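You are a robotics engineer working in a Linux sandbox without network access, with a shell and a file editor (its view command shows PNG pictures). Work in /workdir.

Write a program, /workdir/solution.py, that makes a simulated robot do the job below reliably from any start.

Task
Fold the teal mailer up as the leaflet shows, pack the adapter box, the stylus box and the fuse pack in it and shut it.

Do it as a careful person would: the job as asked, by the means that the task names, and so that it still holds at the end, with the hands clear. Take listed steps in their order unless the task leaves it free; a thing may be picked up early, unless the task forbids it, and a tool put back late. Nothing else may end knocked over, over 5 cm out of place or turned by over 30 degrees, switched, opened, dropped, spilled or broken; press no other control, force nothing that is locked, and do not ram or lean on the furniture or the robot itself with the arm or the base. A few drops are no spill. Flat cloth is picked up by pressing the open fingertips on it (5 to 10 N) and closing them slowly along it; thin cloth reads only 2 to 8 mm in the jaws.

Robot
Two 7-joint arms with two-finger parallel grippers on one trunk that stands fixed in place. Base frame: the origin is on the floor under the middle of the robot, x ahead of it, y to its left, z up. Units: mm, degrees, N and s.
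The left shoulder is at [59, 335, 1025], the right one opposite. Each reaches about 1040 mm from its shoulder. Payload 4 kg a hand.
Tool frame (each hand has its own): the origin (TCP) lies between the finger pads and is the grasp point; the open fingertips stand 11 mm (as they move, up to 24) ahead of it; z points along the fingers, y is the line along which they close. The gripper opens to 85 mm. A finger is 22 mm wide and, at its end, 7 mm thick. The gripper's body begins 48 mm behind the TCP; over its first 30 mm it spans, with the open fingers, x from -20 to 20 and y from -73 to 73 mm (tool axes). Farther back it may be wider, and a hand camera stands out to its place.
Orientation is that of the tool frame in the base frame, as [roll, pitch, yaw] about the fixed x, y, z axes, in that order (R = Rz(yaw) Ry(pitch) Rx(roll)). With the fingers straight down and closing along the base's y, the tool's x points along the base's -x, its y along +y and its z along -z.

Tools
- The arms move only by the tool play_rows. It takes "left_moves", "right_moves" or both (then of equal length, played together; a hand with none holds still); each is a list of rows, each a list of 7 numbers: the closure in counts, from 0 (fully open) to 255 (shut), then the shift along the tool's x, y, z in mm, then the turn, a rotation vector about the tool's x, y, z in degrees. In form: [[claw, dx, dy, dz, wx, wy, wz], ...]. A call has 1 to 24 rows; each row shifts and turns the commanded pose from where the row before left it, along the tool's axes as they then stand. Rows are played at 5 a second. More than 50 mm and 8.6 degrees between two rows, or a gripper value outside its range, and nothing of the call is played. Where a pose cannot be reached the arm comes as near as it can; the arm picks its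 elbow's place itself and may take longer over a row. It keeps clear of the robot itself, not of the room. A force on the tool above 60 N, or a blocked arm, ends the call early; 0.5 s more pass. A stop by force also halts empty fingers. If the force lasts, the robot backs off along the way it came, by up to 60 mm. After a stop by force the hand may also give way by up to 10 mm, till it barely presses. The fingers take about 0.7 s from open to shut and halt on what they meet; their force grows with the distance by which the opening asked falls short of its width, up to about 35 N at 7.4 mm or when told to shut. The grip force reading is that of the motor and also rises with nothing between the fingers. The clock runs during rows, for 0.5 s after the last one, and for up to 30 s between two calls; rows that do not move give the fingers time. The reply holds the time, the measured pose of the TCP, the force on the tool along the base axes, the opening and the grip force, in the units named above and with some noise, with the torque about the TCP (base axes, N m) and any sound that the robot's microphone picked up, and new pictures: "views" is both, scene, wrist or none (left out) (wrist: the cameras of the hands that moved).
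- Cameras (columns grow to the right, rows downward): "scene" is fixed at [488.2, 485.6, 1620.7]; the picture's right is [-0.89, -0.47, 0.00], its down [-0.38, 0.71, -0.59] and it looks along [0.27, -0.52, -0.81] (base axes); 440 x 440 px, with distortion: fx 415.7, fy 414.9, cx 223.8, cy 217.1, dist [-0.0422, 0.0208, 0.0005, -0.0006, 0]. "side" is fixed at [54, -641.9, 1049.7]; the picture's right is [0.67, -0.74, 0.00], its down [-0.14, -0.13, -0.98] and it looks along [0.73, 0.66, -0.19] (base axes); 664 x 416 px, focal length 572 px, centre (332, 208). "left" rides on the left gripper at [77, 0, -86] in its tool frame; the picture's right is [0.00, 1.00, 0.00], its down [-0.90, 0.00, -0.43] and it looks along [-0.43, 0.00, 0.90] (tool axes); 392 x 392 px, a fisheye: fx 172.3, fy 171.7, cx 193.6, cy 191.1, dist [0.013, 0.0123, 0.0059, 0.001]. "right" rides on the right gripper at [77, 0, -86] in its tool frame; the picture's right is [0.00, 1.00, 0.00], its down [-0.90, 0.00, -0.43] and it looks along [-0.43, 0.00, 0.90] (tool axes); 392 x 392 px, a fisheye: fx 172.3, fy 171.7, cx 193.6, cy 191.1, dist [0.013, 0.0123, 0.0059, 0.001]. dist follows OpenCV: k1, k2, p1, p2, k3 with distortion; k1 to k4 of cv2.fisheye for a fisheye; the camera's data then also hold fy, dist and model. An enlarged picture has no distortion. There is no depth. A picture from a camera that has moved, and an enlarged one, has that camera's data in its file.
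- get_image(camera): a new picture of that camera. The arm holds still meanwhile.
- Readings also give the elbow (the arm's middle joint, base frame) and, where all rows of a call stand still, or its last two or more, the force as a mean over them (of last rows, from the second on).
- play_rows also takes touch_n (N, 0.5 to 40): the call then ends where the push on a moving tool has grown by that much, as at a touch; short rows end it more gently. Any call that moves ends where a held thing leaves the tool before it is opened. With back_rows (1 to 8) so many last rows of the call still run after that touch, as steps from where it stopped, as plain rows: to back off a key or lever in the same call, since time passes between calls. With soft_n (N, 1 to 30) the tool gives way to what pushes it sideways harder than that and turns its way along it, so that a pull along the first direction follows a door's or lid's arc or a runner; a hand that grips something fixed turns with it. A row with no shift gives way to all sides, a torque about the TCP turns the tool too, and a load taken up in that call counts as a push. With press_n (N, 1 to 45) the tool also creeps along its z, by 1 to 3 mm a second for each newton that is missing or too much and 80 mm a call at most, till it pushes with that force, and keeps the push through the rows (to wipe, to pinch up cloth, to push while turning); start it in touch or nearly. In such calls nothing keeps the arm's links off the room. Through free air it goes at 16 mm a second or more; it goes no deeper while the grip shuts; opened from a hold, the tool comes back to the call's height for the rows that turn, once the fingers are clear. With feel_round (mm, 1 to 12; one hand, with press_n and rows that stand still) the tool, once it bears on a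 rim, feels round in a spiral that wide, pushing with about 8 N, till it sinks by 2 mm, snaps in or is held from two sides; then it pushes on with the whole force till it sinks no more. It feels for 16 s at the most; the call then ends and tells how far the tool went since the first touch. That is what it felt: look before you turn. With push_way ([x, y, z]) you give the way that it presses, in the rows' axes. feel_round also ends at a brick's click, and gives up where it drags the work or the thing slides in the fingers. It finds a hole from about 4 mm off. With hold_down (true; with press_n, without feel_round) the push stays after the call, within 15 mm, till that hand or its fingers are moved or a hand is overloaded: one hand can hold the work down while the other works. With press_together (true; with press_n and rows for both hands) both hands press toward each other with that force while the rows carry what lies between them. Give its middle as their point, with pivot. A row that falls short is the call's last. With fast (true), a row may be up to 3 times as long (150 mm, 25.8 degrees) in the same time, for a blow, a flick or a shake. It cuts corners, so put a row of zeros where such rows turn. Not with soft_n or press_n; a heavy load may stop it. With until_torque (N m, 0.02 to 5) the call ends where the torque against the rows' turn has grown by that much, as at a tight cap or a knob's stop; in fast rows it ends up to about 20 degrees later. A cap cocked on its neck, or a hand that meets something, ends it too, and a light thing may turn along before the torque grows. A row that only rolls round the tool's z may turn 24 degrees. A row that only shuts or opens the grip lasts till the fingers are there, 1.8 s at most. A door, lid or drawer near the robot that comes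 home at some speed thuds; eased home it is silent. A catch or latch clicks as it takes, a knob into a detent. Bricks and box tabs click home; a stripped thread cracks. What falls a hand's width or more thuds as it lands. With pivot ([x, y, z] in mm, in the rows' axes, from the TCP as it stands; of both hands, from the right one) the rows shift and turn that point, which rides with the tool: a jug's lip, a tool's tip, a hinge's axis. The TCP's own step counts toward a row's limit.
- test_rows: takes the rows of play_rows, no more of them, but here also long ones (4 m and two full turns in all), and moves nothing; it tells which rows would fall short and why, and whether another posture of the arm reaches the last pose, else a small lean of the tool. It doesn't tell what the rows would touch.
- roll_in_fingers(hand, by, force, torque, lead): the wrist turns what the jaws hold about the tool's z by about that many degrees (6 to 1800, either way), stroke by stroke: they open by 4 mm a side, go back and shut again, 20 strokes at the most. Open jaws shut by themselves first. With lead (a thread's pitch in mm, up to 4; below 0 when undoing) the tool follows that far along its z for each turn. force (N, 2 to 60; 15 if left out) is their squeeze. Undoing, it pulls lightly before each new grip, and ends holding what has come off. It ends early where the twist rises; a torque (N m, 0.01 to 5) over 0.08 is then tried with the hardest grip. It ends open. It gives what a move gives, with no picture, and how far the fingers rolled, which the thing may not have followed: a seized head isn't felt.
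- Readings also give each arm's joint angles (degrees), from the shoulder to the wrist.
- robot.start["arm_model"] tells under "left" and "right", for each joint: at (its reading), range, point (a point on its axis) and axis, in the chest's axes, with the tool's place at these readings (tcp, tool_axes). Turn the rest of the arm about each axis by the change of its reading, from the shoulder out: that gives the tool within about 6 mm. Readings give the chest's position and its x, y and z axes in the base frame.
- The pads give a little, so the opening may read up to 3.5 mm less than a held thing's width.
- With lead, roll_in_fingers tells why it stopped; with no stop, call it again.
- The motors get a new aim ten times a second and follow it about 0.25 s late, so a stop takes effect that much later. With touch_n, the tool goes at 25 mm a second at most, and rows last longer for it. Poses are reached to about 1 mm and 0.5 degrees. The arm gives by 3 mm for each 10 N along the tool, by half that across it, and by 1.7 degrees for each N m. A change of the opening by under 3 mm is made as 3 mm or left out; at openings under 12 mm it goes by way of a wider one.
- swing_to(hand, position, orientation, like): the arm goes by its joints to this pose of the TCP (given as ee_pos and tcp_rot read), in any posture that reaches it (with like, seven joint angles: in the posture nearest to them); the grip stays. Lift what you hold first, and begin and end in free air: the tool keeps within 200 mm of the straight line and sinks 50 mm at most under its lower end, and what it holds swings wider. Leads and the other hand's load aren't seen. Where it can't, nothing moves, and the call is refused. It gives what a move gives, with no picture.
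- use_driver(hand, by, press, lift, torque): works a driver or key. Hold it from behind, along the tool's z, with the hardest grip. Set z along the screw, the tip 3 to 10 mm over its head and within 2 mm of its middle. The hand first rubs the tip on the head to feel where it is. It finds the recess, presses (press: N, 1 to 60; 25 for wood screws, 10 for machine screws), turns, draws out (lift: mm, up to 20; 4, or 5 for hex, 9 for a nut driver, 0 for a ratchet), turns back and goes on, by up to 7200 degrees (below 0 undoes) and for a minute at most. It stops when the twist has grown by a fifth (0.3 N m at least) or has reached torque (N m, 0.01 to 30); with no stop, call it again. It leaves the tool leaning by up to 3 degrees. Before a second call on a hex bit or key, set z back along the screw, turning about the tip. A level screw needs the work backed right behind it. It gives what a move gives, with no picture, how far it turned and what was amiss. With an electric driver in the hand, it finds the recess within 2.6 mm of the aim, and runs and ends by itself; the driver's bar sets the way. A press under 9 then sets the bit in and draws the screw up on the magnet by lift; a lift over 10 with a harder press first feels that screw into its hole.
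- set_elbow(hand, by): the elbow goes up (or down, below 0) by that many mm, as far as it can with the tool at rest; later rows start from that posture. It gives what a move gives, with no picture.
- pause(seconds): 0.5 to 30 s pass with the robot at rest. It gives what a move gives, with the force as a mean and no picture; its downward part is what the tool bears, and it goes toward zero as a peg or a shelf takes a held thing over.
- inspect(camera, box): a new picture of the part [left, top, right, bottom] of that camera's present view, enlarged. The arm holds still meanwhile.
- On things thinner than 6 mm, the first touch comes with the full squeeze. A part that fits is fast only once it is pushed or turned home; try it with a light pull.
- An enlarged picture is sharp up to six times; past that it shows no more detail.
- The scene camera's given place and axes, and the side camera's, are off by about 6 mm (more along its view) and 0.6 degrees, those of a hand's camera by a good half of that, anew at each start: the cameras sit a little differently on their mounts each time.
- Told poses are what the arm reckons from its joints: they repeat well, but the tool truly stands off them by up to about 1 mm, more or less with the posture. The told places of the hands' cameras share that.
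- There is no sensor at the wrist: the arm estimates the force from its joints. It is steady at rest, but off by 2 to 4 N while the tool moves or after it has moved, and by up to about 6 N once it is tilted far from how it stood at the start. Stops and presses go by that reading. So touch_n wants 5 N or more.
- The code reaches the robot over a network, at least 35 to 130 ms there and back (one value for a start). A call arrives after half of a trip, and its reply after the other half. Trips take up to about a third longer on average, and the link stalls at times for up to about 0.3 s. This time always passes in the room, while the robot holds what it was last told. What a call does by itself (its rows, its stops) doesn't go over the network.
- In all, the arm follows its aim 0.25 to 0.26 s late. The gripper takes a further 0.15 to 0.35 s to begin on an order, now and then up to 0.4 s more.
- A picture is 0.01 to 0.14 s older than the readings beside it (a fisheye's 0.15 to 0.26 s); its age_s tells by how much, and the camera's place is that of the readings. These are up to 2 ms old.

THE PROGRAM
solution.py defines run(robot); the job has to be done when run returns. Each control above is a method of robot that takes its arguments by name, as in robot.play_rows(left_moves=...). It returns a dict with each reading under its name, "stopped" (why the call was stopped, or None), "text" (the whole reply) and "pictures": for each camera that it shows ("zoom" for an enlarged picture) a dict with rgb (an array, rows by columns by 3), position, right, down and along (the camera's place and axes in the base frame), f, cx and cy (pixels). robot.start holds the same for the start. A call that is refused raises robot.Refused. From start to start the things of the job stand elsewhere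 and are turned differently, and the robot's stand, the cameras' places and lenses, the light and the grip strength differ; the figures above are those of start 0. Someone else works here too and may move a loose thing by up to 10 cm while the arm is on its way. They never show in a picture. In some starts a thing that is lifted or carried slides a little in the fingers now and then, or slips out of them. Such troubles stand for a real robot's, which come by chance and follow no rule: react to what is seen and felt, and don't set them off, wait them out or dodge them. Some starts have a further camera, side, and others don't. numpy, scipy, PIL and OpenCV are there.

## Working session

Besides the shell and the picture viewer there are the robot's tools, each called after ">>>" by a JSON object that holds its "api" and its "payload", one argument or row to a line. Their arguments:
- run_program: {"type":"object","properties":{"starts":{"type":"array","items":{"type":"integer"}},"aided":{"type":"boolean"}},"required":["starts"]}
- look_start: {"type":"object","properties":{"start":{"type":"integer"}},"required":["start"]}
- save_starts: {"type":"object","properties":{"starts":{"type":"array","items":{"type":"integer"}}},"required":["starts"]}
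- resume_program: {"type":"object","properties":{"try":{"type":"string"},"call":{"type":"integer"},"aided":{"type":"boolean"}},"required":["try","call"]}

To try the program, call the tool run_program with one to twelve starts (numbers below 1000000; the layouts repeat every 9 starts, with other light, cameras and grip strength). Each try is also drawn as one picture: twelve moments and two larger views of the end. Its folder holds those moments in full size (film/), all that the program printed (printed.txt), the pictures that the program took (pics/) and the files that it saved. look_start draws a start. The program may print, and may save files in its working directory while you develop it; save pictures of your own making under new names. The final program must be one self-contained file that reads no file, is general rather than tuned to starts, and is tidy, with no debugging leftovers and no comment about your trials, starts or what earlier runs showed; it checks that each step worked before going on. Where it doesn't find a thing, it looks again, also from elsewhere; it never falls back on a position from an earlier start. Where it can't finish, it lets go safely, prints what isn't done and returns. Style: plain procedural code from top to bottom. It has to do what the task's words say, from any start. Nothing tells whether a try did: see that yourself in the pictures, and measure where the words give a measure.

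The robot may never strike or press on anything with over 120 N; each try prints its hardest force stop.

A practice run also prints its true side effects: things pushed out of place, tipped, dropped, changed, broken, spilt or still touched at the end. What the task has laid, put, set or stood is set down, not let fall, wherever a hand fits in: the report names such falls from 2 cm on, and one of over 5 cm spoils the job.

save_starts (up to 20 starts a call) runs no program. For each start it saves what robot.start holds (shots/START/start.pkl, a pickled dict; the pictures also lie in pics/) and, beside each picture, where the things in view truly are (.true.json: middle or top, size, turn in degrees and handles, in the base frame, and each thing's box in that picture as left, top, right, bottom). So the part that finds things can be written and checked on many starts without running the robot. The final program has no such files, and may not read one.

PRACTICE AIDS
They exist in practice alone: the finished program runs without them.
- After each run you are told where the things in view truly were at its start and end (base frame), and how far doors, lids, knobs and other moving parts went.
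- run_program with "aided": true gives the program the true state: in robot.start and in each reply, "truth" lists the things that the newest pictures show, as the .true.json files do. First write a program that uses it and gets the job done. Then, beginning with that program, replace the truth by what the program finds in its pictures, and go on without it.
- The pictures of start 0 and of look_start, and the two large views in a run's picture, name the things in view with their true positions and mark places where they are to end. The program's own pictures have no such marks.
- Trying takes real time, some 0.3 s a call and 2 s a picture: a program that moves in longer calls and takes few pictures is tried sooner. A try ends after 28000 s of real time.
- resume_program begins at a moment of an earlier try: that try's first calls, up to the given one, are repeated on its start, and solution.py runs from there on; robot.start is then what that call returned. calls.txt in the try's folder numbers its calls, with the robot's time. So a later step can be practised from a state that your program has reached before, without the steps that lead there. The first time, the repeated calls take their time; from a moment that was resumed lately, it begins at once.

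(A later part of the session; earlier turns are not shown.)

```bash
cd /workdir; ls; ls f; wc -l f/a_core.py f/b_see.py f/c_steps.py
```

```text
c1.py
e1.py
e10.py
e11.py
e12.py
e13.py
e14.py
e15.py
e16.py
e17.py
e2.py
e3.py
e4.py
e5.py
e6.py
e7.py
e8.py
e9.py
ears.py
ent.py
f
fake.py
geo.py
grid.py
lib.py
log.txt
mk.py
mont.py
p1.py
pics
poses.py
rect.py
runs
shots
solution.py
st1.py
st2.py
st3.py
st4.py
st5.py
st6.py
st7.py
start0
t1.py
t2.py
t3.py
t4.py
t5.py
t6.py
t7.py
t8.py
tools_sheet.py
v
w1.py
a_core.py
b_see.py
build.py
c_steps.py
dev.py
dry.py
ds.py
env.py
lg.py
x_drop.py
x_survey.py
x_weak.py
  348 f/a_core.py
  589 f/b_see.py
  783 f/c_steps.py
 1720 total
```

```bash
cd /workdir; cat f/c_steps.py
```

```text
# ---------------------------------------------------------------- holding the mailer, and repeating a step

HOLDS = {   # u, v toward the hand's own side, z, azimuth, lean, camera on the upper side, opening, force
    'lid': (165, 40, 2, -55, 40, 1, 85, 35),
    'side panel': (0, 146, 2, -90, 45, 1, 74, 45),
    'bottom, wide': (4, 35, 2, 0, 28, 1, 60, 40),
    'bottom': (4, 22, 2, 0, 28, 1, 45, 40),
    'bottom, narrow': (4, 42, 2, 0, 26, 1, 0, 40),
    'front rim': (-63, 55, 63, 0, 10, -1, 40, 20),
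    'side rim': (-12, 110, 60.5, -90, 18, -1, 50, 30),
}


def hold_way(s, place):
    u, v, height, azimuth, lean, upper, gap, _ = HOLDS[place]
    z, x = aim(azimuth * s, lean)
    tip, behind = np.array([u, v * s, height]), -unit([z[0], z[1], 0])
    return [tool_pose(tip + 12 * behind * (up > 50) + up * UP, z, upper * x, gap, corner=-UP) for up in (98, 28, 7, 0)]


def hold(s, place):
    """Press the mailer down with the fingertips, and keep pressing."""
    if S.hold == (s, place):
        return
    for _ in range(TRIES):
        release()
        way = hold_way(s, place)
        enter(s, way)
        move(s, way[:1])
        if glance() > 10:
            continue
        way = hold_way(s, place)
        move(s, way[:3])
        move(s, way[3:], mm=3)
        S.hold = s, place
        move(s, way[3:] * 5, press_n=HOLDS[place][-1], push_way=(-UP @ way[3][1]).tolist(), hold_down=True)
        if glance() < 10:
            return
    raise Blocked('the mailer does not lie still')


def release():
    if S.hold:
        s, S.hold = S.hold[0], None
        move(s, [shifted(S.aim[s], up=50)])
        S.aim[s] = measured(s)
        watch(s)


def recover():
    """After a stop: put down what is carried and get both hands off the work."""
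    for _ in range(TRIES):
        try:
            if S.carried:
                put_down()
            for s in set(free_hands()) - S.watching:
                back_off(s)
                watch(s)
            return release()
        except Blocked as trouble:
            print('Stopped while backing off:', trouble)


def repeat(what, done, act, expected=None, items=(), nearly=lambda: False):
    """Do a step until it is seen to be done, or nearly so after a second try.  It should leave hinges at the `expected`
    angles, and may move `items`."""
    for tried in range(TRIES + 1):
        if done() or tried > 1 and nearly():
            return
        if tried == TRIES:
            raise Unfinished(what)
        try:
            act()
            watch_all()
        except Blocked as trouble:
            print(f'Stopped while trying to {what}: {trouble}')
            recover()
        look(expected or {})
        find_items(items)


def part(s, name):
    return f'{HAND[s]} {name}'


def fold(name, angle, least, act, also=None):
    """Fold a part, which should then stay at about `angle` and must stay at `least`; `also` tells what else it turns."""
    repeat(f'fold the {name}', lambda: S.angle[name] >= least, act, {name: angle, **(also or {})},
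           nearly=lambda: S.angle[name] >= least - 6)


# ---------------------------------------------------------------- laying the blank at the table's edge

def on_table(point):
    """A point's distance from the table's front edge, and its place along that edge."""
    return (np.asarray(point) - S.edge) @ turn(UP, S.edge_yaw)[:, :2]


def lies_square():
    """Whether the blank lies along the edge with its front wall overhanging, and the table's height has been felt."""
    return S.felt and 54 < on_table(S.origin)[0] < 102 and abs(S.yaw - S.edge_yaw) < 5


def table_point(depth, along):
    return np.r_[(S.edge + turn(UP, S.edge_yaw) @ [depth, along, 0])[:2], S.origin[2]]


def landing(start):
    return table_point(*start), (34, 32), S.edge_yaw


def square_way():
    """How two fingertips push the side panels' edges: +1 for the rear edges or -1 for the front ones, where each starts
    (clear of the items if it can) and how far from the table's edge both end."""
    c, sn = cos_sin(S.yaw - S.edge_yaw)
    depth, drift = on_table(S.origin)[0], 96 * abs(sn) + 4       # turning it also shifts it by `drift`
    rear = 1 if depth - drift > 57 else -1
    goal = min(np.clip(598 - S.edge[0], 58, 95), depth - drift) if rear > 0 else max(106, depth + drift)
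    end = goal + rear * 55.4
    middle, along = on_table(to_base([48.4 * rear, 0, 0]))

    def start_at(aside):
        clear = middle - aside * sn / c + rear * (16 + 11 * abs(sn / c))
        return rear * max(rear * clear, rear * end + 6), along + aside

    def crowded(start):
        return any(overlap(landing(start), outline_of(name)) for name in ITEMS)

    return rear, {s: min((start_at(s * aside) for aside in (182, 165, 195)), key=crowded) for s in SIDES}, end


def push_square():
    release()
    make_room(lambda: [landing(start) for start in square_way()[1].values()])
    rear, starts, end = square_way()
    far = rear * max(rear * depth for depth, _ in starts.values())

    def finger(s, depth, height):
        z, x = aim(S.edge_yaw - S.yaw - 90 * s, 10)
        point = table_point(rear * min(rear * depth, rear * starts[s][0]), starts[s][1])
        return tool_pose(to_mailer(point) + (height + 1.9) * UP, z, -x, 0)

    def both(depth, height):
        return {s: finger(s, depth, height) for s in SIDES}

    for s in SIDES:
        enter(s, [finger(s, far, 10), finger(s, end, 0)])
    play([both(far, 60), both(far, 26)])
    if glance(SIDES) > 8 or play([both(far, 8)], mm=5, touch_n=12):
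        return
    if rear > 0:
        feel_table([both(far, height) for height in range(-1, -14, -2)])
    play([both(far, 0.4)] * 2, mm=3)
    play([both(depth, 0.4) for depth in np.linspace(far, end, int(abs(far - end) / 7) + 2)[1:]])
    play([both(end + 4 * rear, height) for height in (5, 60)])


def feel_table(goals):
    """Lower both hands' shut fingertips until they press a little, and take the table's height from where they stop."""
    for goal in goals:
        play([goal] * 3, mm=3)
        if min(force(s)[2] for s in SIDES) > 6:
            break
    heights = [position[2] + axes[2, 2] * tip_ahead(0) - abs(axes[2, 0]) * 11 for position, axes, _ in map(measured, SIDES)]
    if min(force(s)[2] for s in SIDES) > 4 and np.ptp(heights) < 2.4:
        S.felt = True
        set_table_height(np.mean(heights))


def push_inward():
    """A fingertip pushes the blank along the table's edge toward the middle, where both arms reach all of it."""
    release()
    s = 1 if S.origin[1] > 0 else -1
    make_room(lambda: [(to_base([38, 250 * s, 0]), (32, 34), S.yaw)])
    finger = lambda v, height: tool_pose([38, s * v, height + 1.2], *aim(90 * s, 6), 0)
    end = 235 - (abs(S.origin[1]) - 70)
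    enter(s, [finger(250, 10), finger(end, 0)])
    move(s, [finger(250, 60), finger(250, 26)])
    if glance(SIDES) > 8 or move(s, [finger(250, 8)], mm=5, touch_n=12):
        return
    move(s, [finger(250, 0.4)] * 2, mm=3)
    move(s, [finger(end, 0.4)], mm=7)
    move(s, [finger(end + 4, height) for height in (5, 60)])


def lay_square():
    repeat('lay the blank at the edge of the table', lambda: lies_square() and abs(S.origin[1]) < 112,
           lambda: (push_inward if lies_square() else push_square)(), items=ITEMS)


def work_zones(s):
    """The parts of the table that the fingers come down on while folding, when hand s starts."""
    return [(to_base([0, 0, 0]), (124, 564), S.yaw), (to_base([178, 140 * s, 0]), (56, 76), S.yaw)]


# ---------------------------------------------------------------- folding

def lift_edge(s, pad, radius, top, depth, sink):
    """Lift a flat panel's free edge by friction: an open finger presses on the card's cut edge and follows its arc.

    pad(d, height) is the pose with the pad d mm past the edge.
    """
    move(s, [pad(-14, 60), pad(-9, 20), pad(-7, 6)])
    move(s, [pad(-5.5, -sink)] * 2, mm=3)
    for _ in range(4):
        move(s, [pad(depth, -sink)], mm=3)
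        lag = -s * (to_mailer(S.aim[s][0]) - to_mailer(measured(s)[0]))[1]
        if lag > 4.3:
            break
        depth += max(2, 2 * (5 - lag))

    def on_arc(angle, push, up=0):
        c, sn = cos_sin(angle)
        return pad(depth - (1 - push) * lag + radius * (1 - c) - 1.5 * sn, radius * sn - sink + up)

    angles = [angle for angle in (3, 6, 10, 14, 19, 25, 32, 40, 48, 56) if angle < top - 3] + [top] * 9
    move(s, [on_arc(angle, np.interp(angle, [25, 48, 60], [1, 0.6, 0.4])) for angle in angles])
    move(s, [on_arc(top, -1.5, 5), on_arc(top, -4, 5)])


def wing_pad(s, v, height, tilt=3, gap=85, opening=None):
    z, x = aim(0, 15)
    tilted = turn(U, -tilt * s)
    return tool_pose([173, s * v, height], tilted @ z, tilted @ x, gap, s * V, -UP, opening)


def on_wing(s, angle, radius, gap, opening=None):
    c, sn = cos_sin(angle)
    return wing_pad(s, 81.5 + radius * c + 1.5 * sn, 1.5 + radius * sn - 1.5 * c, 35, gap, opening)


def about_back_hinge(pose, angles):
    hinge, axis = to_base([51.5, 0, 1.5]), turn(UP, S.yaw) @ -V
    return [(hinge + turn(axis, angle) @ (pose[0] - hinge), turn(axis, angle) @ pose[1], pose[2]) for angle in angles]


def lift_lid(s):
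    """Pinch a wing and swing the lid up by it, so that the lid stays high enough for a finger to pass under."""
    hold(-s, 'lid')
    pinch = on_wing(s, 55, 25, 3, opening=0)
    enter(s, [wing_pad(s, 165, 60), wing_pad(s, 130, 0), *about_back_hinge(pinch, (0, 30, 60, 90, 45))])
    if S.angle[part(s, 'lid wing')] < 17:
        lift_edge(s, lambda depth, height: wing_pad(s, 135 - depth, height), 53.5, 54, depth=7, sink=0.3)
    move(s, [wing_pad(s, v, height, 35, 50) for v, height in ((146, 50), (144, 7), (132, 7))])
    move(s, [on_wing(s, 33, 42, 50), on_wing(s, 45, 33, 50), on_wing(s, 55, 25, 50)], mm=6)
    move(s, [on_wing(s, 55, 25, 30)] * 2 + [on_wing(s, 55, 25, 12)] * 2 + [pinch] * 4)
    if gap_of(s) < 1.2:
        move(s, [shifted(pinch, opening=35)] * 3 + [shifted(pinch, back=60, opening=35)])
        return
    S.angle[part(s, 'lid wing')] = 55
    release()
    glance()
    hold(-s, 'side panel')
    move(s, about_back_hinge(pinch, [*range(6, 91, 6), *range(82, 43, -8)]))
    loose = shifted(S.aim[s], opening=35)
    move(s, [loose] * 3 + [shifted(loose, back=60), shifted(loose, back=60, left=70 * s)])


def side_stick(s, u, v, height, heading, dip):
    """Shut fingers that point in from the side."""
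    c, sn = cos_sin(heading)
    level, down = cos_sin(dip)
    return tool_pose([u, s * v, height], [sn * level, -s * c * level, -down], np.array([c, s * sn, 0]), 0, corner=-U)


def on_back_wall(s, angle):
    c, sn = cos_sin(angle)
    over = ramp(angle, 90, 120)
    height = 1.5 + 47 * sn - 2.5 * c + 4 * ramp(angle, 90, 140)
    return side_stick(s, 51.5 + 47 * c + 2.5 * sn, 55 - 35 * over, height, -10, 28 + 22 * over)


def fold_back_wall(s):
    hold(-s, 'side panel')
    at = lambda *places: [side_stick(s, *place) for place in places]
    under = at((150, 215, 110, 20, 27), (172, 170, 46, 20, 27), (172, 65, 42, 20, 27))
    upright = at((115, 62, 42, 8, 26), (80, 55, 43, -5, 26), (60, 55, 44, -10, 28))
    over = [on_back_wall(s, angle) for angle in (*range(90, 139, 6), 147, 156, 163, 168)]
    away = [on_back_wall(s, angle) for angle in range(158, 87, -10)]
    away += at((80, 55, 44, -10, 28), (95, 170, 70, -10, 28), (95, 220, 120, -10, 28))
    enter(s, under + upright + over + away)
    move(s, under)
    move(s, upright, mm=10)
    move(s, over)
    dwell(6)
    move(s, away)


def front_stick(s, u, height, lean=45):
    return tool_pose([u, -45 * s, height], aim(-15 * s, lean)[0], s * V, 0)


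def on_front_wall(s, angle):
    c, sn = cos_sin(angle)
    return front_stick(s, -51.5 - 47 * c - 7.5 * sn, 1.5 + 47 * sn - 7.5 * c, 45 - 12 * ramp(angle, 90, 130))


def fold_front_wall(s):
    """Shut fingers come up from below the table's edge, under the overhanging wall."""
    lay_square()
    hold(-s, 'side panel')
    under = [front_stick(s, u, height) for u, height in ((-150, 30), (-145, -14), (-106, -26))]
    over = [front_stick(s, -106, height) for height in (-18, -10, -2, 4, 8)]
    over += [on_front_wall(s, angle) for angle in (*range(26, 139, 8), 147, 155, 160, 165)]
    away = [on_front_wall(s, angle) for angle in range(158, 79, -11)] + [front_stick(s, -100, 80)]
    enter(s, under + over + away)
    move(s, under)
    move(s, over)
    dwell(6)
    move(s, away)


EAR_WAYS = {    # tip of the inner finger: outward of the ear's hinge, inward of the wall, opening
    1: ((70, -30, 32), (32, -30, 32), (32, -5, 32), (27, 12, 32), (14, 25, 32), (0, 28, 32), (-14, 24, 32),
        (-23, 21, 32), (-24, 12, 22)),
    -1: ((70, -26, 34), (38, -26, 34), (38, -5, 34), (33, 10, 34), (22, 23, 34), (8, 29, 34), (-4, 29, 34),
         (-14, 25, 30), (-18, 15, 19), (-19, 8, 10)),
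}


def at_ear(s, end, wall, outward, inward, gap):
    heading, dip, height = (18, 23, 28 + 12 * ramp(outward, 10, 70)) if end > 0 else (0, 58, 22)
    c, sn = cos_sin(wall)
    along, inside = np.array([end * c, 0, sn]), np.array([-end * sn, 0, c])
    (ahead, aside), (level, down) = cos_sin(heading), cos_sin(dip)
    tip = [end * 51.5, s * (90 + outward), 1.5] + inside * inward + along * height
    return tool_pose(tip, (-s * V * ahead - inside * aside) * level - along * down, along if end > 0 else s * V, gap,
                     finger=inside)


def fold_ear(s, end, place):
    """One finger sweeps the ear round while the other backs its wall; `end` is +1 at the back, -1 at the front."""
    hold(-s, place)
    way = [at_ear(s, end, 85 if k < 3 else 89, *tip) for k, tip in enumerate(EAR_WAYS[end])]
    come = [shifted(way[0], up=60, back=40), *way[:2]]
    away = way[7:4:-1] + [shifted(way[5], up=10, back=60), shifted(way[5], up=50, back=70, left=50 * s)]
    enter(s, come + way[2:] + away)
    move(s, come)
    move(s, way[2:] + way[-1:] * (14 if end > 0 else 2), mm=10)
    move(s, away, mm=20)


def side_pad(s, v, height, tilt, gap, u, lean, finger=-1):
    """Fingers that close across a side wall, placed by the inner (-1) or the outer (+1) pad."""
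    z, x = aim(0, lean)
    tilted = turn(U, -s * tilt)
    return tool_pose([u, s * v, height], tilted @ z, tilted @ x, gap, finger * s * V, -UP if lean else None)


def side_end_height(s):
    return place_point(part(s, 'inner wall'), [0, 224 * s, 1.5])[2]


def lift_side(s, place):
    hold(-s, place)
    pad = lambda depth, height: side_pad(s, 224 - depth, height, 3, 85, -27, 0, finger=1)
    enter(s, [pad(-14, 60), pad(0, 0), pad(40, 60)])
    lift_edge(s, pad, 64, 64, depth=6, sink=1.5)


def roll_side(s, place):
    """Raise the side wall, roll its inner half over the ears and press it down until its tabs click into the slots."""
    hold(-s, place)
    at = lambda *places: [side_pad(s, *place) for place in places]
    twice = lambda poses: [pose for pose in poses for _ in range(2)]
    arc = lambda angle, radius, *rest: (93.5 + radius * cos_sin(angle)[0], 1.5 + radius * cos_sin(angle)[1], *rest)
< truncated lines 367-444 >
...  repeat(f'flatten the {wing}', lambda: S.angle[wing] < 12, lambda: flatten_wing(s), {wing: -3})
    fold_side(s, 'front rim')
    S.angle.update({'front wall': 89.6, 'back wall': 89.4})
    S.locked.update(('front wall', 'back wall'))
    release()


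# ---------------------------------------------------------------- packing

SLOTS = {'adapter box': 1, 'stylus box': -1, 'fuse pack': 0}       # side of the box that each one goes to


def overlap(first, second):
    """Whether two rectangles (centre, size, yaw) on the table overlap."""
    shapes = [(tuple(map(float, centre[:2])), tuple(map(float, size)), float(yaw)) for centre, size, yaw in (first, second)]
    return cv2.rotatedRectangleIntersection(*shapes)[0] != cv2.INTERSECT_NONE


def outline_of(name):
    centre, yaw = S.item[name]
    return centre, ITEMS[name], yaw


def others(name):
    return [outline_of(other) for other in S.item if other != name]


def side_of(name):
    return 1 if to_mailer(S.item[name][0])[1] > 0 else -1


def item_pose(centre, azimuth, lean, height, width, opening):
    """Fingers over a point, the camera toward `azimuth` (base frame) and the tips leaning away from the camera."""
    z, x = aim(azimuth - S.yaw + 180, lean)
    tip = np.r_[to_mailer(centre)[:2], height + 11 * abs(cos_sin(lean)[1])]
    return tool_pose(tip, z, -x, width, opening=opening)


def fingers_fit(name, azimuth, width):
    """Whether the opened fingers clear the neighbours when they come down on both sides of an item."""
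    zone = S.item[name][0], (30, width + 46), azimuth
    return not any(overlap(zone, other) for other in others(name))


def intrusion(pose, width):
    """How many points of the mailer's raised edges are in the way of a hand that comes down to grip at this pose."""
    half = min(85, width + 18) / 2
    boxes = np.array([      # middle and half size, in tool axes: fingers, their joints, knuckles, body, block, camera
        (0, 0, 4, 11, half + 13, 20), (0, 0, -25, 14, half + 32, 11), (0, 0, -62, 19, 74, 26),
        (20, 0, -200, 58, 45, 60), (-8, 0, -114, 46, 38, 26), (80, 0, -100, 18, 14, 18)])
    points = edge_points(placed_now(), slice(None))
    points = points[points[:, 2] > S.origin[2] + 20] - pose[0]
    local = np.array([(points - up * UP) @ pose[1] for up in range(0, 91, 15)])
    return (np.abs(local[:, :, None] - boxes[:, :3]) < boxes[:, 3:] + 4).all(3).any((0, 2)).sum()


def pick_up(s, name, azimuth, lean, width, depth):
    """Look closely at an item from above, take it and lift it.  Tells whether it is in the fingers."""
    centre, yaw = S.item[name]
    move(s, [item_pose(centre, azimuth, lean, 90, width, 85)])
    if not see_item(s, name, centre, from_above=True):
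        return False
    moved, turned = S.item[name][0] - centre, wrap(S.item[name][1] - yaw, 180)
    if np.linalg.norm(moved) > 15 or abs(turned) > 15:
        return False
    at = lambda height, opening: item_pose(centre + moved, azimuth + turned, lean, height, width, opening)
    opening = min(85, width + 18)
    move(s, [at(60, opening), at(24, opening)])
    if move(s, [at(depth, opening)], mm=5, touch_n=12):
        if S.aim[s][0][2] > at(depth + 7, opening)[0][2]:      # a finger has met the item, not the table
            move(s, [at(60, opening)])
            return False
        depth += 3
    move(s, [at(depth, width - 8)] * 3)
    if not width - 5 < gap_of(s) < width + 2:
        move(s, [at(depth, opening)] * 3 + [at(60, opening)])
        return False
    S.carried = s, width
    move(s, [at(depth + 24, width - 8)], mm=12)
    return True


def set_down(s, pose, opening):
    """Lower what the hand carries until it stands, at most to the given pose, and open the fingers."""
    move(s, [pose], mm=4, touch_n=8)
    S.carried = None
    move(s, [shifted(S.aim[s], opening=opening)] * 3)


def put_down():
    """After a stop with an item in hand: stand it on the table beside the box, unless it has already slipped out."""
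    s, width = S.carried
    if gap_of(s) > width - 5:
        u, v, height = to_mailer(S.aim[s][0])
        if u < 100 and abs(v) < 160:
            raised = shifted(S.aim[s], up=max(0, 112 - height))
            move(s, [raised, shifted(raised, left=215 * s - v)])
        set_down(s, shifted(S.aim[s], up=S.origin[2] + 18 - S.aim[s][0][2]), min(85, gap_of(s) + 12))
    S.carried = None


def relocate(name, spot, yaw, via=()):
    """Take an item in whichever grip suits the arm and stand it at `spot`, its long side along `yaw`."""
    s = side_of(name)
    centre, now = S.item[name]
    change = wrap(yaw - now, 180)
    choices = []
    for quarter in range(4):
        azimuth, width = now + 90 * quarter, ITEMS[name][1 - quarter % 2]
        for lean in (7, -15, -25, 25):
            inward = cos_sin(azimuth - S.yaw)[1] * s < -0.6          # the camera would sweep the raised lid
            if fingers_fit(name, azimuth, width) and not (inward and via):
                at = lambda point, turned, height: item_pose(point, azimuth + turned, lean, height, width, width - 8)
                carry = [at(point, change * (k + 1) / (len(via) + 1), 27) for k, point in enumerate((*via, spot))]
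                way = [at(centre, 0, 90), at(centre, 0, 3), *carry, at(spot, change, 1)]
                room = max([room for room, _ in postures(s, round_trip(s, way))], default=-90)
                merit = min(room, 20) - 3 * intrusion(way[1], width) - 0.1 * abs(lean) - 8 * (lean > 7) - 0.1 * width
                choices.append((merit, azimuth, lean, width, way))
    if not choices:
        raise Blocked(f'no room for the fingers beside the {name}')
    _, azimuth, lean, width, way = max(choices, key=lambda choice: choice[0])
    enter(s, way)
    if pick_up(s, name, azimuth, lean, width, 3):
        move(s, way[2:-1] + [shifted(way[-1], up=12)])
        set_down(s, way[-1], min(85, width + 14))
        S.item[name] = spot, yaw
        move(s, [shifted(S.aim[s], up=85)])


def clear_away(name, zones):
    """Stand an item at the nearest bare place outside the given rectangles and clear of the blank."""
    release()
    look_from(VIEWS[0])
    picture = take_picture(side_of(name))
    watch_all()
    taken = zones + work_zones(1) + work_zones(-1) + others(name) + [(to_base([78, 0, 0]), (400, 290), S.yaw)]
    for step in sorted(grid(np.arange(-120, 181, 12), np.arange(-120, 121, 12), 0).reshape(-1, 3), key=np.linalg.norm):
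        spot = S.item[name][0] + step
        around = spot, np.add(ITEMS[name], (16, 50)), S.yaw + 90
        if not any(overlap(around, shape) for shape in taken) and is_bare(picture, around, outline_of(name)):
            return relocate(name, spot, S.yaw + 90)
    raise Blocked(f'no bare place for the {name}')


def make_room(zones):
    """Move away every item that lies in one of the rectangles zones()."""
    for name in ITEMS:
        repeat(f'move the {name} out of the way', lambda: not any(overlap(outline_of(name), zone) for zone in zones()),
               lambda: clear_away(name, zones()), items=[name])


def in_box(u, v, height, width, opening):
    return item_pose(to_base([u, v, 0]), S.yaw + 180, 7, height, width, opening)


def packing_way(name):
    """Azimuth of the grip, and the poses that take an item round the lid to the box's side with the camera turning
    from outward, by way of ahead, to the robot."""
    s, (centre, yaw), width = side_of(name), S.item[name], ITEMS[name][1]
    azimuth = wrap(yaw - 70 * s, 180) + 70 * s
    u, v, _ = to_mailer(centre)
    at = lambda u, v, azimuth, height: item_pose(to_base([u, v * s, 0]), azimuth, 7, height, width, width - 8)
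    return azimuth, [item_pose(centre, azimuth, 7, 90, width, 85), item_pose(centre, azimuth, 7, 3, width, width),
                     at(u, max(250, s * v), azimuth, 30), at(-10, 250, S.yaw, 30), at(-10, 250, S.yaw - 90 * s, 30),
                     at(-10, 170, S.yaw - 160 * s, 88), in_box(3, 24 * SLOTS[name], 88, width, width - 8),
                     in_box(3, 24 * SLOTS[name], 5, width, width - 8)]


def easy_to_pack(name):
    s, width = side_of(name), ITEMS[name][1]
    azimuth, way = packing_way(name)
    rooms = [room for room, _ in postures(s, round_trip(s, way))]
    return fingers_fit(name, azimuth, width) and not intrusion(way[1], width) and max(rooms, default=-90) > 8


def fetch(name):
    """Bring an item that the hand cannot take upright to where a side panel has lain."""
    s = side_of(name)
    u, v, _ = to_mailer(S.item[name][0])
    relocate(name, to_base([-5, 215 * s, 0]), S.yaw + 90, via=[to_base([u, s * max(240, s * v), 0])])


def put_in(name):
    s, slot, width = side_of(name), SLOTS[name], ITEMS[name][1]
    azimuth, way = packing_way(name)
    depth = 2.5 if slot else 6.5            # the middle one is taken higher, so that the fingers pass its neighbours
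    enter(s, way)
    if not pick_up(s, name, azimuth, 7, width, depth):
        return
    move(s, way[2:-3])
    glance()
    move(s, packing_way(name)[1][-3:-1])
    if move(s, [in_box(3, 24 * slot, 40, width, width - 8)], mm=5, touch_n=10):
        raise Blocked(f'the {name} has met the rim')
    set_down(s, in_box(3, 24 * slot, depth + (2 if slot else 6), width, width - 8), width + 6)
    S.item[name] = to_base([3, (55 if slot else 0) * slot, 3]), S.yaw
    move(s, [in_box(3, 22 * slot, 32, width, width + 6)])
    if slot:                                # shut fingers slide it to the side wall, where the open hand has no room
        beside = slot * (7.5 - width / 2)
        move(s, [in_box(3, beside, 30, 0, 0)] * 5 + [in_box(3, beside, 7, 0, 0)], mm=10)
        move(s, [in_box(3, v * slot, height, 0, 0) for v, height in ((19, 7), (14, 8), (10, 30))], mm=8)
    move(s, [shifted(S.aim[s], up=70)])


def is_packed(name):
    u, v, _ = to_mailer(S.item[name][0])
    return abs(u) < 40 and abs(v) < 75


def pack(name):
    repeat(f'pack the {name}', lambda: is_packed(name), lambda: (put_in if easy_to_pack(name) else fetch)(name), items=[name])


# ---------------------------------------------------------------- shutting the lid

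def at_tuck(s, angle, gap, v=56, u=51, opening=None):
    c, sn = cos_sin(angle)
    along = np.array([-sn, 0, c])
    return tool_pose([u, s * v, 164] + 38 * along, -s * V - 0.15 * along, along, gap, opening=opening)


def fold_tuck(s):
    """Pinch the tuck flap from the side and roll it over."""
    hold(-s, 'front rim')
    now = max(0, S.angle['tuck flap'])
    hinge = place_point('lid', [214, 0, 1.5])[0]
    come = [at_tuck(s, now, 40, 170, hinge), at_tuck(s, now, 40, u=hinge)]
    over = [at_tuck(s, angle, 3, opening=0) for angle in (*np.arange(now, 121, 8), 124)]
    away = [at_tuck(s, angle, 3, opening=0) for angle in range(116, 70, -8)]
    away += [at_tuck(s, 74, 26)] * 3 + [at_tuck(s, 74, 26, 180)]
    enter(s, come + over + away)
    move(s, come + [at_tuck(s, now, 3, u=hinge, opening=0)] * 4)
    move(s, over)
    dwell(3)
    move(s, away)


def on_raised_wing(s, angle):
    c, sn = cos_sin(angle)
    return wing_stick(s, 53 - max(0, S.angle['lid'] - 3) - 42 * sn + 12 * c, 85.3 + 42 * c + 1.5 * sn)


def fold_wing(s):
    hold(-s, 'front rim')
    come = [wing_stick(s, 85, 200, 150), wing_stick(s, 85, 125)]
    over = [on_raised_wing(s, angle) for angle in (*range(0, 153, 8), 156, 158)]
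    away = [on_raised_wing(s, angle) for angle in range(148, 80, -12)] + [wing_stick(s, 10, 200, 150)]
    enter(s, come + over + away)
    move(s, come + over)
    dwell(5)
    move(s, away)


def on_lid(angle, radius, off=1.5):
    """A point `off` over the lid's middle plane, `radius` from its hinge, when it is `angle` from upright."""
    c, sn = cos_sin(angle)
    return np.array([51.5 - radius * sn + off * c, 0, 64.5 + radius * c + off * sn])


def at_lid(s, angle, radius, lean, gap=85, off=1.5):
    return tool_pose(on_lid(angle, radius, off) + 15 * s * V, aim(0, lean)[0], s * V, gap, finger=U)


def lid_clamp(s, angle, tuck):
    """One fingertip on the lid and the other on the tuck flap, which it bends to `tuck`."""
    c, sn = cos_sin(angle + tuck)
    span = on_lid(angle, 66) - on_lid(angle, 99.5, 0) - [-30 * sn + 1.5 * c, 0, 30 * c + 1.5 * sn]
    return at_lid(s, angle, 66, np.degrees(np.arctan2(span[2], span[0])), np.linalg.norm(span))


def lower_lid(s, home):
    """Tip the lid with one finger and draw the tuck flap in with the other, so that it passes inside the front wall."""
    start = np.clip(S.angle['lid'] - 6, 0, 46)
    tipped = lambda angle, **options: at_lid(s, angle, 84 - angle * 18 / 52, -10 * ramp(angle, 24, 52), **options)
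    come = [shifted(tipped(start, off=15), back=65), tipped(start, off=14)]
    tip = [tipped(angle) for angle in (*np.arange(start, 49, 8), 52)]
    clamp = [tipped(52, gap=60)] * 3 + [lid_clamp(s, 52, tuck) for tuck in (72, 82, 92, 102, 110, 117) for _ in range(2)]
    lower = [lid_clamp(s, angle, tuck) for angle, tuck in ((55, 117), (58, 117), (61, 116), (64, 114), (68, 110))]
    loosen = [at_lid(s, 68, 66, lean, gap) for lean, gap in ((20, 48), (16, 56), (12, 64), (10, 70))]
    enter(s, come + tip + clamp + lower + loosen + home)
    move(s, come)
    rest = force(s)
    for first in range(0, len(tip), 3):
        move(s, tip[first:first + 3])
        if np.linalg.norm(force(s) - rest) > 12:
            S.snagged = True
            move(s, [shifted(S.aim[s], back=60)])
            raise Blocked('a wing has caught on a side wall')
    move(s, clamp)
    move(s, lower)
    move(s, loosen)


def press_lid(s):
    if S.snagged:
        S.snagged = False
        for side in SIDES:
            fold_wing(side)
            watch(side)
    hold(-s, 'side rim')
    home = [at_lid(s, angle, 70, lean, 70) for angle, lean in ((74, 0), (80, -6), (86, -8))]
    if S.angle['lid'] < 72:
        lower_lid(s, home)
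    else:
        enter(s, home)
        move(s, [shifted(home[0], up=40)])
    move(s, home)
    move(s, [at_lid(s, angle, 70, -8, 70) for angle in (90, 92)], mm=2.5)
    dwell(3)
    move(s, [at_lid(s, 90, 70, -8, 70, off=60)])
    watch(s)
    release()


def shut_box():
    s, S.snagged = S.first, False
    fold('tuck flap', 69, 60, lambda: fold_tuck(s))
    for side in (s, -s):
        fold(part(side, 'lid wing'), 87, 84, lambda: fold_wing(side))
    repeat('shut the lid', lambda: S.angle['lid'] > 85, lambda: press_lid(-s), {'lid': 90, 'tuck flap': 89},
           nearly=lambda: S.angle['lid'] > 80)


# ---------------------------------------------------------------- the job

def run(robot):
    begin(robot)
    to_do = ['fold the mailer', *(f'pack the {name}' for name in ITEMS), 'shut the mailer']
    try:
        survey()
        fold_box()
        to_do.pop(0)
        for name in ITEMS:
            pack(name)
            to_do.pop(0)
        shut_box()
        print('The mailer is folded, packed and shut.')
    except (Unfinished, Blocked, robot.Refused) as trouble:
        print(f'Gave up at: {trouble}.  Not done: {", ".join(to_do)}.')
        recover()
```

```bash
cd /workdir; sed -n 358,448p f/c_steps.py
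```

```text
    lift_edge(s, pad, 64, 64, depth=6, sink=1.5)


def roll_side(s, place):
    """Raise the side wall, roll its inner half over the ears and press it down until its tabs click into the slots."""
    hold(-s, place)
    at = lambda *places: [side_pad(s, *place) for place in places]
    twice = lambda poses: [pose for pose in poses for _ in range(2)]
    arc = lambda angle, radius, *rest: (93.5 + radius * cos_sin(angle)[0], 1.5 + radius * cos_sin(angle)[1], *rest)
    if S.angle[part(s, 'outer wall')] < 35:
        come = at((245, 60, 35, 0, 0, 0), (243, 7, 35, 0, 0, 0), (212, 7, 35, 0, 0, 0))
        upright = at(arc(8, 116, 35, 0, 0, 0), arc(15, 114, 35, 0, 0, 4), arc(25, 112, 35, 0, 0, 8),
                     arc(35, 110, 35, 0, 0, 12), arc(50, 108, 32, 20, 0, 16), arc(65, 108, 28, 40, 0, 22),
                     arc(80, 106, 25, 58, 0, 28), arc(95, 103, 25, 58, 2, 32))
        flat = at((68, 94, 25, 56, 4, 35), (58, 82, 25, 50, 6, 35), (56, 70, 25, 45, 8, 35))
    else:
        come = at((95, 135, 25, 85, 2, 35), (85, 100, 25, 85, 2, 35))
        upright = at((70, 84, 25, 85, 4, 35))
        flat = at((62, 80, 25, 66, 6, 35), (58, 76, 25, 52, 6, 35), (56, 70, 25, 45, 8, 35))
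    down = at((57, 56, 21, 42, 10, 35), (59, 42, 16, 38, 12, 35), (63, 31, 11, 33, 14, 35))
    across = at((70, 28, 7, 26, 15, 35), (77, 28, 3, 19, 16, 35))
    shut = at((81, 29, 1, 19, 16, 35), (86, 32, 0, 9, 16, 35), (86, 32, 0, 9, 16, 35))
    home = at((88, 18, -2, 9, 18, 35), *[(89.5, height, -3, 9, 20, 35) for height in (4, *range(-4, -25, -4))])
    enter(s, come + upright + flat + down + across + shut + home + [shifted(home[1], back=70)])
    S.heard.clear()
    move(s, come)
    move(s, upright, mm=15)
    move(s, twice(flat), mm=10)
    move(s, twice(down), mm=8)
    move(s, twice(across), mm=5)
    move(s, twice(shut), mm=4)
    move(s, home[:2], mm=4)
    firm = 40
    for pose in home[2:]:
        move(s, [pose], mm=3)
        if force(s)[2] > firm:
            break
        if clicked():                       # a little more seats the tabs fully
            firm = min(firm, force(s)[2] + 7)
    rest = measured(s)
    move(s, [rest] + [shifted(rest, opening=28)] * 3 + [shifted(rest, back=70, opening=28)])


def clicked():
    return any('click' in sound for sound in S.heard)


def fold_side(s, place):
    outer, top, inner = (part(s, name) for name in ('outer wall', 'wall top', 'inner wall'))
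    locked = {outer: 89.7, top: 93, inner: 86.3, part(s, 'back ear'): 89.3, part(s, 'front ear'): 89.3}
    stands = lambda: S.angle[outer] > 80 and S.angle[top] + S.angle[inner] > 160
    repeat(f'lift the {HAND[s]} side panel', lambda: side_end_height(s) > 17, lambda: lift_side(s, place), {inner: 24})
    repeat(f'lock the {HAND[s]} side wall', lambda: stands() and clicked(), lambda: roll_side(s, place),
           {'front wall': 89, 'back wall': 88, outer: 90, top: 93, inner: 86}, nearly=stands)
    S.angle.update(locked)
    S.locked.update(locked)


def wing_stick(s, u, v, height=122):
    level, down = cos_sin(20)
    return tool_pose([u, s * v, height], [0, -s * level, -down], UP, 0)


def flatten_wing(s):
    """Press the pinched wing back flat, out of the side wall's way."""
    hold(-s, 'front rim')
    outside = wing_stick(s, 10, 200, 150)
    enter(s, [outside, wing_stick(s, 66, 112), outside])
    move(s, [outside, wing_stick(s, 15, 112)])
    move(s, [wing_stick(s, 66, 112)] * 6, mm=8)
    move(s, [wing_stick(s, 25, 112), outside])


def fold_box():
    lay_square()
    s = S.first = -1 if S.origin[1] >= 0 else 1
    wing = part(s, 'lid wing')
    make_room(lambda: work_zones(s))
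    repeat('lift the lid', lambda: S.angle['back wall'] + S.angle['lid'] / 2 > 26, lambda: lift_lid(s),
           {'back wall': 32, wing: 28})
    fold('back wall', 86, 82, lambda: fold_back_wall(s), {part(side, 'back ear'): -12 for side in SIDES})
    fold('front wall', 86, 82, lambda: fold_front_wall(s), {part(side, 'front ear'): -11 for side in SIDES})
    for side, place in ((s, 'bottom, wide'), (-s, 'bottom')):
        fold(part(side, 'back ear'), 88, 80, lambda: fold_ear(side, 1, place), {'back wall': 86})
        fold(part(side, 'front ear'), 88, 80, lambda: fold_ear(side, -1, place), {'front wall': 86})
    fold_side(-s, 'bottom, narrow')
    repeat(f'flatten the {wing}', lambda: S.angle[wing] < 12, lambda: flatten_wing(s), {wing: -3})
    fold_side(s, 'front rim')
    S.angle.update({'front wall': 89.6, 'back wall': 89.4})
    S.locked.update(('front wall', 'back wall'))
    release()
```

```bash
cd /workdir; cat f/a_core.py
```

```text
"""Fold the teal mailer, pack the adapter box, the stylus box and the fuse pack in it and shut it.

Lengths are in mm and angles in degrees.  A side is +1 (left) or -1 (right).  The mailer's frame has its origin on the
table under the middle of the bottom, with u from the front wall to the back wall, v to the left and z up.
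A pose is (TCP position, tool axes, opening) in the base frame.

One hand holds the mailer down while the other folds.  Card springs back, so every fold is taken well past square and
kept there for a moment.  After each step a model of the hinged card is fitted to the hand cameras' pictures, and a
step that has not worked is done again.
"""
import re
from types import SimpleNamespace

import cv2
import numpy as np
from scipy.optimize import least_squares
from scipy.spatial.transform import Rotation

U, V, UP = np.eye(3)
SIDES = (1, -1)
HAND = {1: 'left', -1: 'right'}
FREE = 285                  # height of the TCP over the table at which a hand is clear of the raised lid
ARM_LENGTH = 735            # shoulder to wrist, stretched
HAND_LENGTH = 309           # wrist to TCP
TRIES = 8
ITEMS = {'adapter box': (72, 46), 'stylus box': (60, 44), 'fuse pack': (56, 40)}     # length and width
ITEM_HEIGHT = 16

S = SimpleNamespace()       # what the program knows: filled in by begin() and survey()


class Blocked(Exception):
    """A move was stopped, or cannot be made."""


class Unfinished(Exception):
    """A step did not work, however often it was tried."""


# ---------------------------------------------------------------- geometry

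def unit(vector):
    return np.asarray(vector, float) / np.linalg.norm(vector)


def cos_sin(angle):
    return np.cos(np.radians(angle)), np.sin(np.radians(angle))


def turn(axis, angle):
    """Rotation matrix about a unit axis."""
    c, sn = cos_sin(angle)
    cross = np.array([[0, -axis[2], axis[1]], [axis[2], 0, -axis[0]], [-axis[1], axis[0], 0]])
    return np.eye(3) + sn * cross + (1 - c) * cross @ cross


def wrap(angle, period=360):
    return (angle + period / 2) % period - period / 2


def ramp(value, low, high):
    """0 up to low, 1 from high on."""
    return np.clip((value - low) / (high - low), 0, 1)


def to_base(points):
    return S.origin + np.asarray(points, float) @ turn(UP, S.yaw).T


def to_mailer(points):
    return (np.asarray(points, float) - S.origin) @ turn(UP, S.yaw)


def tip_ahead(gap):
    """How far the fingertips stand ahead of the TCP at this opening."""
    return 11 + (np.sqrt(57.15 ** 2 - (gap / 2 - 4.9) ** 2) - 43) * 0.957


def aim(azimuth, lean):
    """Tool z and x for fingers that lean from straight down toward an azimuth, with the camera on the upper side."""
    level = np.array([*cos_sin(azimuth), 0])
    c, sn = cos_sin(lean)
    return level * sn - UP * c, level * c + UP * sn


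def tool_pose(tip, z, x, gap, finger=None, corner=None, opening=None):
    """Pose from the place of the fingertips, all given in the mailer's frame.

    `tip` lies midway between the tips, or on the pad of the finger toward `finger`, and on the pads' corner toward
    `corner` if that is given.  `opening` is what the gripper is asked for where that differs from the gap it will have.
    """
    z = unit(z)
    x = unit(x - z * (x @ z))
    y = np.cross(z, x)
    point = np.asarray(tip, float) - z * tip_ahead(gap)
    if finger is not None:
        point = point - y * np.sign(y @ finger) * gap / 2
    if corner is not None:
        point = point - x * np.sign(x @ corner) * 11
    return to_base(point), turn(UP, S.yaw) @ np.column_stack([x, y, z]), gap if opening is None else opening


def shifted(pose, up=0, back=0, left=0, opening=None):
    """The pose raised, drawn back along the fingers and moved along v."""
    position, axes, asked = pose
    position = position + up * UP - back * axes[:, 2] + left * turn(UP, S.yaw) @ V
    return position, axes, asked if opening is None else opening


def turn_between(first, second):
    """Rotation vector from one pose to another, in the first one's axes."""
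    return Rotation.from_matrix(first[1].T @ second[1]).as_rotvec()


def steps_between(first, second, mm, deg):
    angle = np.degrees(np.linalg.norm(turn_between(first, second)))
    return max(1, int(np.ceil(max(np.linalg.norm(second[0] - first[0]) / mm, angle / deg) - 1e-6)))


def between(first, second, share):
    axes = first[1] @ Rotation.from_rotvec(turn_between(first, second) * share).as_matrix()
    return first[0] + (second[0] - first[0]) * share, axes, second[2]


# ---------------------------------------------------------------- the arms

def begin(robot):
    vars(S).clear()
    S.robot, S.reading, S.heard = robot, dict(robot.start), []
    S.aim = {s: measured(s, S.reading[HAND[s] + '_grip_width']) for s in SIDES}
    S.watching, S.hold, S.carried, S.item, S.locked, S.felt = set(), None, None, {}, set(), False


def call(control, **arguments):
    reply = getattr(S.robot, control)(**arguments)
    S.reading.update(reply)
    if 'heard' in reply:
        S.heard.append(reply['heard'])
    return reply


def measured(s, opening=None):
    axes = Rotation.from_euler('xyz', S.reading[HAND[s] + '_tcp_rot'], degrees=True).as_matrix()
    return np.array(S.reading[HAND[s] + '_ee_pos'], float), axes, S.aim[s][2] if opening is None else opening


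def force(s):
    return np.array(S.reading[HAND[s] + '_ft_force'], float)


def gap_of(s):
    return S.reading[HAND[s] + '_grip_width']


def kinematics(s, joints):
    """TCP position, tool axes, and a point on each joint's axis with its direction."""
    model = S.robot.start['arm_model'][HAND[s]]
    rotation, shift = np.eye(3), np.array(S.robot.start['chest position'], float)
    points, axes = [], []
    for point, axis, zero, angle in zip(np.array(model['point']), np.array(model['axis']), model['at'], joints):
        points.append(rotation @ point + shift)
        axes.append(rotation @ axis)
        step = turn(unit(axis), angle - zero)
        shift = shift + rotation @ (point - step @ point)
        rotation = rotation @ step
    return rotation @ model['tcp'] + shift, rotation @ np.array(model['tool_axes']).T, np.array(points), np.array(axes)


def follow(s, joints, pose, rounds, elbow=None):
    """Least joint motion toward a pose, with the third joint at `elbow` if given.  Also gives the error left."""
    joints = np.array(joints, float)
    for _ in range(rounds):
        position, tool, points, axes = kinematics(s, joints)
        error = np.r_[(pose[0] - position) / 300, Rotation.from_matrix(pose[1] @ tool.T).as_rotvec()]
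        jacobian = np.vstack([np.cross(axes, position - points).T / 300, axes.T])
        if elbow is not None:
            jacobian = np.vstack([jacobian, 0.3 * np.eye(7)[2]])
            error = np.r_[error, 0.3 * np.radians(elbow - joints[2])]
        step = jacobian.T @ np.linalg.solve(jacobian @ jacobian.T + 1e-4 * np.eye(len(error)), error)
        joints += np.degrees(step * min(1, 0.5 / (np.abs(step).max() + 1e-9)))
    return joints, np.linalg.norm(error[:6])


def shoulder_to_wrist(s, pose):
    shoulder = np.add(S.robot.start['chest position'], S.robot.start['arm_model'][HAND[s]]['point'][1])
    return pose[0] - HAND_LENGTH * pose[1][:, 2] - shoulder


def postures(s, way):
    """Postures at the first pose of a way as (room left to the joints along it, joint angles), the best first."""
    if max(np.linalg.norm(shoulder_to_wrist(s, pose)) for pose in way) > ARM_LENGTH - 8:
        return []
    low, high = np.array(S.robot.start['arm_model'][HAND[s]]['range']).T
    wrist = shoulder_to_wrist(s, way[0])
    heading = -s * np.degrees(np.arctan2(wrist[1], wrist[0]))
    path = []
    for first, second in zip(way, way[1:]):
        count = steps_between(first, second, 60, 12)
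        path += [between(first, second, (k + 1) / count) for k in range(count)]
    found = []
    for elbow in (-35, -65, -10, 20):
        solved, error = follow(s, [heading - 15, 45, elbow, 85, 0, 50, 0], way[0], 25, elbow)
        for start in (wrap(solved), wrap(solved + [0, 0, 0, 0, 180, -2 * solved[5], 180])) if error < 0.01 else ():
            joints, room = start, min((start - low).min(), (high - start).min())
            for pose in path:
                if room > -10:
                    joints = follow(s, joints, pose, 2)[0]
                    room = min(room, (joints - low).min(), (high - joints).min())
            found.append((min(room, 25) - 0.05 * abs(elbow + 35) - 2 * (start[5] < 0), room, start))
    return [(room, joints) for _, room, joints in sorted(found, key=lambda entry: -entry[0])]


def split(goals, mm, deg):
    """Cut a list of {side: pose} into steps of at most mm and deg, from where the hands are aimed now."""
    legs, at = [], S.aim
    for goal in goals:
        count = max(steps_between(at[s], goal[s], mm, deg) for s in goal)
        legs += [{s: between(at[s], goal[s], (k + 1) / count) for s in goal} for k in range(count)]
        at = goal
    return legs


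def row(first, second):
    claw = np.clip(255 - 3 * second[2], 0, 255)
    return np.r_[claw, (second[0] - first[0]) @ first[1], np.degrees(turn_between(first, second))].tolist()


def play(goals, mm=45, deg=8, **options):
    """Move through a list of {side: pose}.  With touch_n, tells whether the move ended at a touch."""
    legs = split(goals, mm, deg)
    sides = list(legs[0])
    S.watching -= set(sides)
    while legs:
        batch = [S.aim] + legs[:24]
        moves = {HAND[s] + '_moves': [row(a[s], b[s]) for a, b in zip(batch, batch[1:])] for s in sides}
        reply = call('play_rows', **moves, **options)
        trouble = reply['stopped'] or next((key for key in reply if 'out of reach' in key), None)
        if not trouble:
            S.aim.update(batch[-1])
            legs = legs[24:]
            continue
        number = re.search(r'row (\d+)', trouble)
        done = int(number[1]) - 1 if number else len(batch) - 2
        S.aim.update({s: measured(s, legs[done][s][2]) for s in sides})
        if 'held thing left' in trouble and not S.carried:      # also told when fingers come off the card
            legs = split(legs[done:], 48, 8.4)
        elif 'touch_n' in options and reply['stopped'] and 'held thing left' not in trouble:
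            return True
        else:
            raise Blocked(trouble)
    return False


def move(s, way, **options):
    return play([{s: pose} for pose in way], **options)


def dwell(seconds):
    call('pause', seconds=seconds)


def swing_directly(s, way):
    """Swing to the first pose of a way, in the posture that suits the rest of it best.  Tells whether the arm could."""
    position, axes, _ = way[0]
    orientation = Rotation.from_matrix(axes).as_euler('xyz', degrees=True)
    for room, joints in postures(s, way):
        if room < -3:
            continue
        try:
            reply = call('swing_to', hand=HAND[s], position=position.tolist(), orientation=orientation.tolist(),
                         like=joints.tolist())
        except S.robot.Refused:
            continue
        if reply['stopped']:
            S.aim[s] = measured(s)
            raise Blocked(reply['stopped'])
        S.aim[s] = position, axes, S.aim[s][2]
        return True
    return False


def swing(s, way):
    """Swing to the first pose of a way, by a detour if need be."""
    S.watching.discard(s)
    if not (swing_directly(s, way) or swing_directly(s, [view_pose(s, -120, 330, 0, 0)]) and swing_directly(s, way)):
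        raise Blocked(f'the {HAND[s]} arm finds no way to {way[0][0].round()}')


def within_reach(s, pose, spare):
    """The pose drawn toward the robot until the arm has `spare` mm of reach left."""
    position = pose[0].copy()
    while np.linalg.norm(shoulder_to_wrist(s, (position, pose[1]))) > ARM_LENGTH - spare and position[0] > 400:
        position[0] -= 10
    return position, pose[1], pose[2]


def overhead(s, pose):
    """A pose in free air over the given one."""
    return within_reach(s, shifted(pose, up=max(0, S.origin[2] + FREE - pose[0][2])), 45)


def round_trip(s, way):
    return [overhead(s, way[0]), *way, overhead(s, way[-1])]


def rise(s):
    if S.aim[s][0][2] < S.origin[2] + FREE - 5:
        top = overhead(s, S.aim[s])
        move(s, [within_reach(s, shifted(S.aim[s], up=min(60, top[0][2] - S.aim[s][0][2])), 10), top])


def enter(s, way):
    """Bring a hand over the start of a way, ready to follow it."""
    rise(s)
    swing(s, round_trip(s, way))


def view_pose(s, ahead, aside, azimuth, lean):
    """A pose in free air to look from, placed from the mailer along the base's axes."""
    z, x = aim(azimuth * s - S.yaw, lean)
    return overhead(s, tool_pose(to_mailer(S.origin + [ahead, aside * s, FREE - 5]), z, x, 85))


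def watch_pose(s):
    return view_pose(s, -10, 185, -90, 30)


def watch(s):
    """Bring a hand to the place beside and over the mailer from which its camera looks on."""
    if s not in S.watching:
        rise(s)
        swing(s, [watch_pose(s)])
        if S.aim[s][2] < 85:
            move(s, [watch_pose(s)])
        S.watching.add(s)


def free_hands():
    return [s for s in SIDES if not (S.hold and S.hold[0] == s)]


def back_off(s):
    """Get a stopped hand free: loosen its grip and draw it back along its fingers."""
    pose = measured(s, min(85, gap_of(s) + 14) if gap_of(s) > 1.5 else 0)
    if pose[0][2] < S.origin[2] + FREE - 20:
        move(s, [shifted(pose, back=3)] * 4 + [within_reach(s, shifted(pose, back=80), 10)])
```

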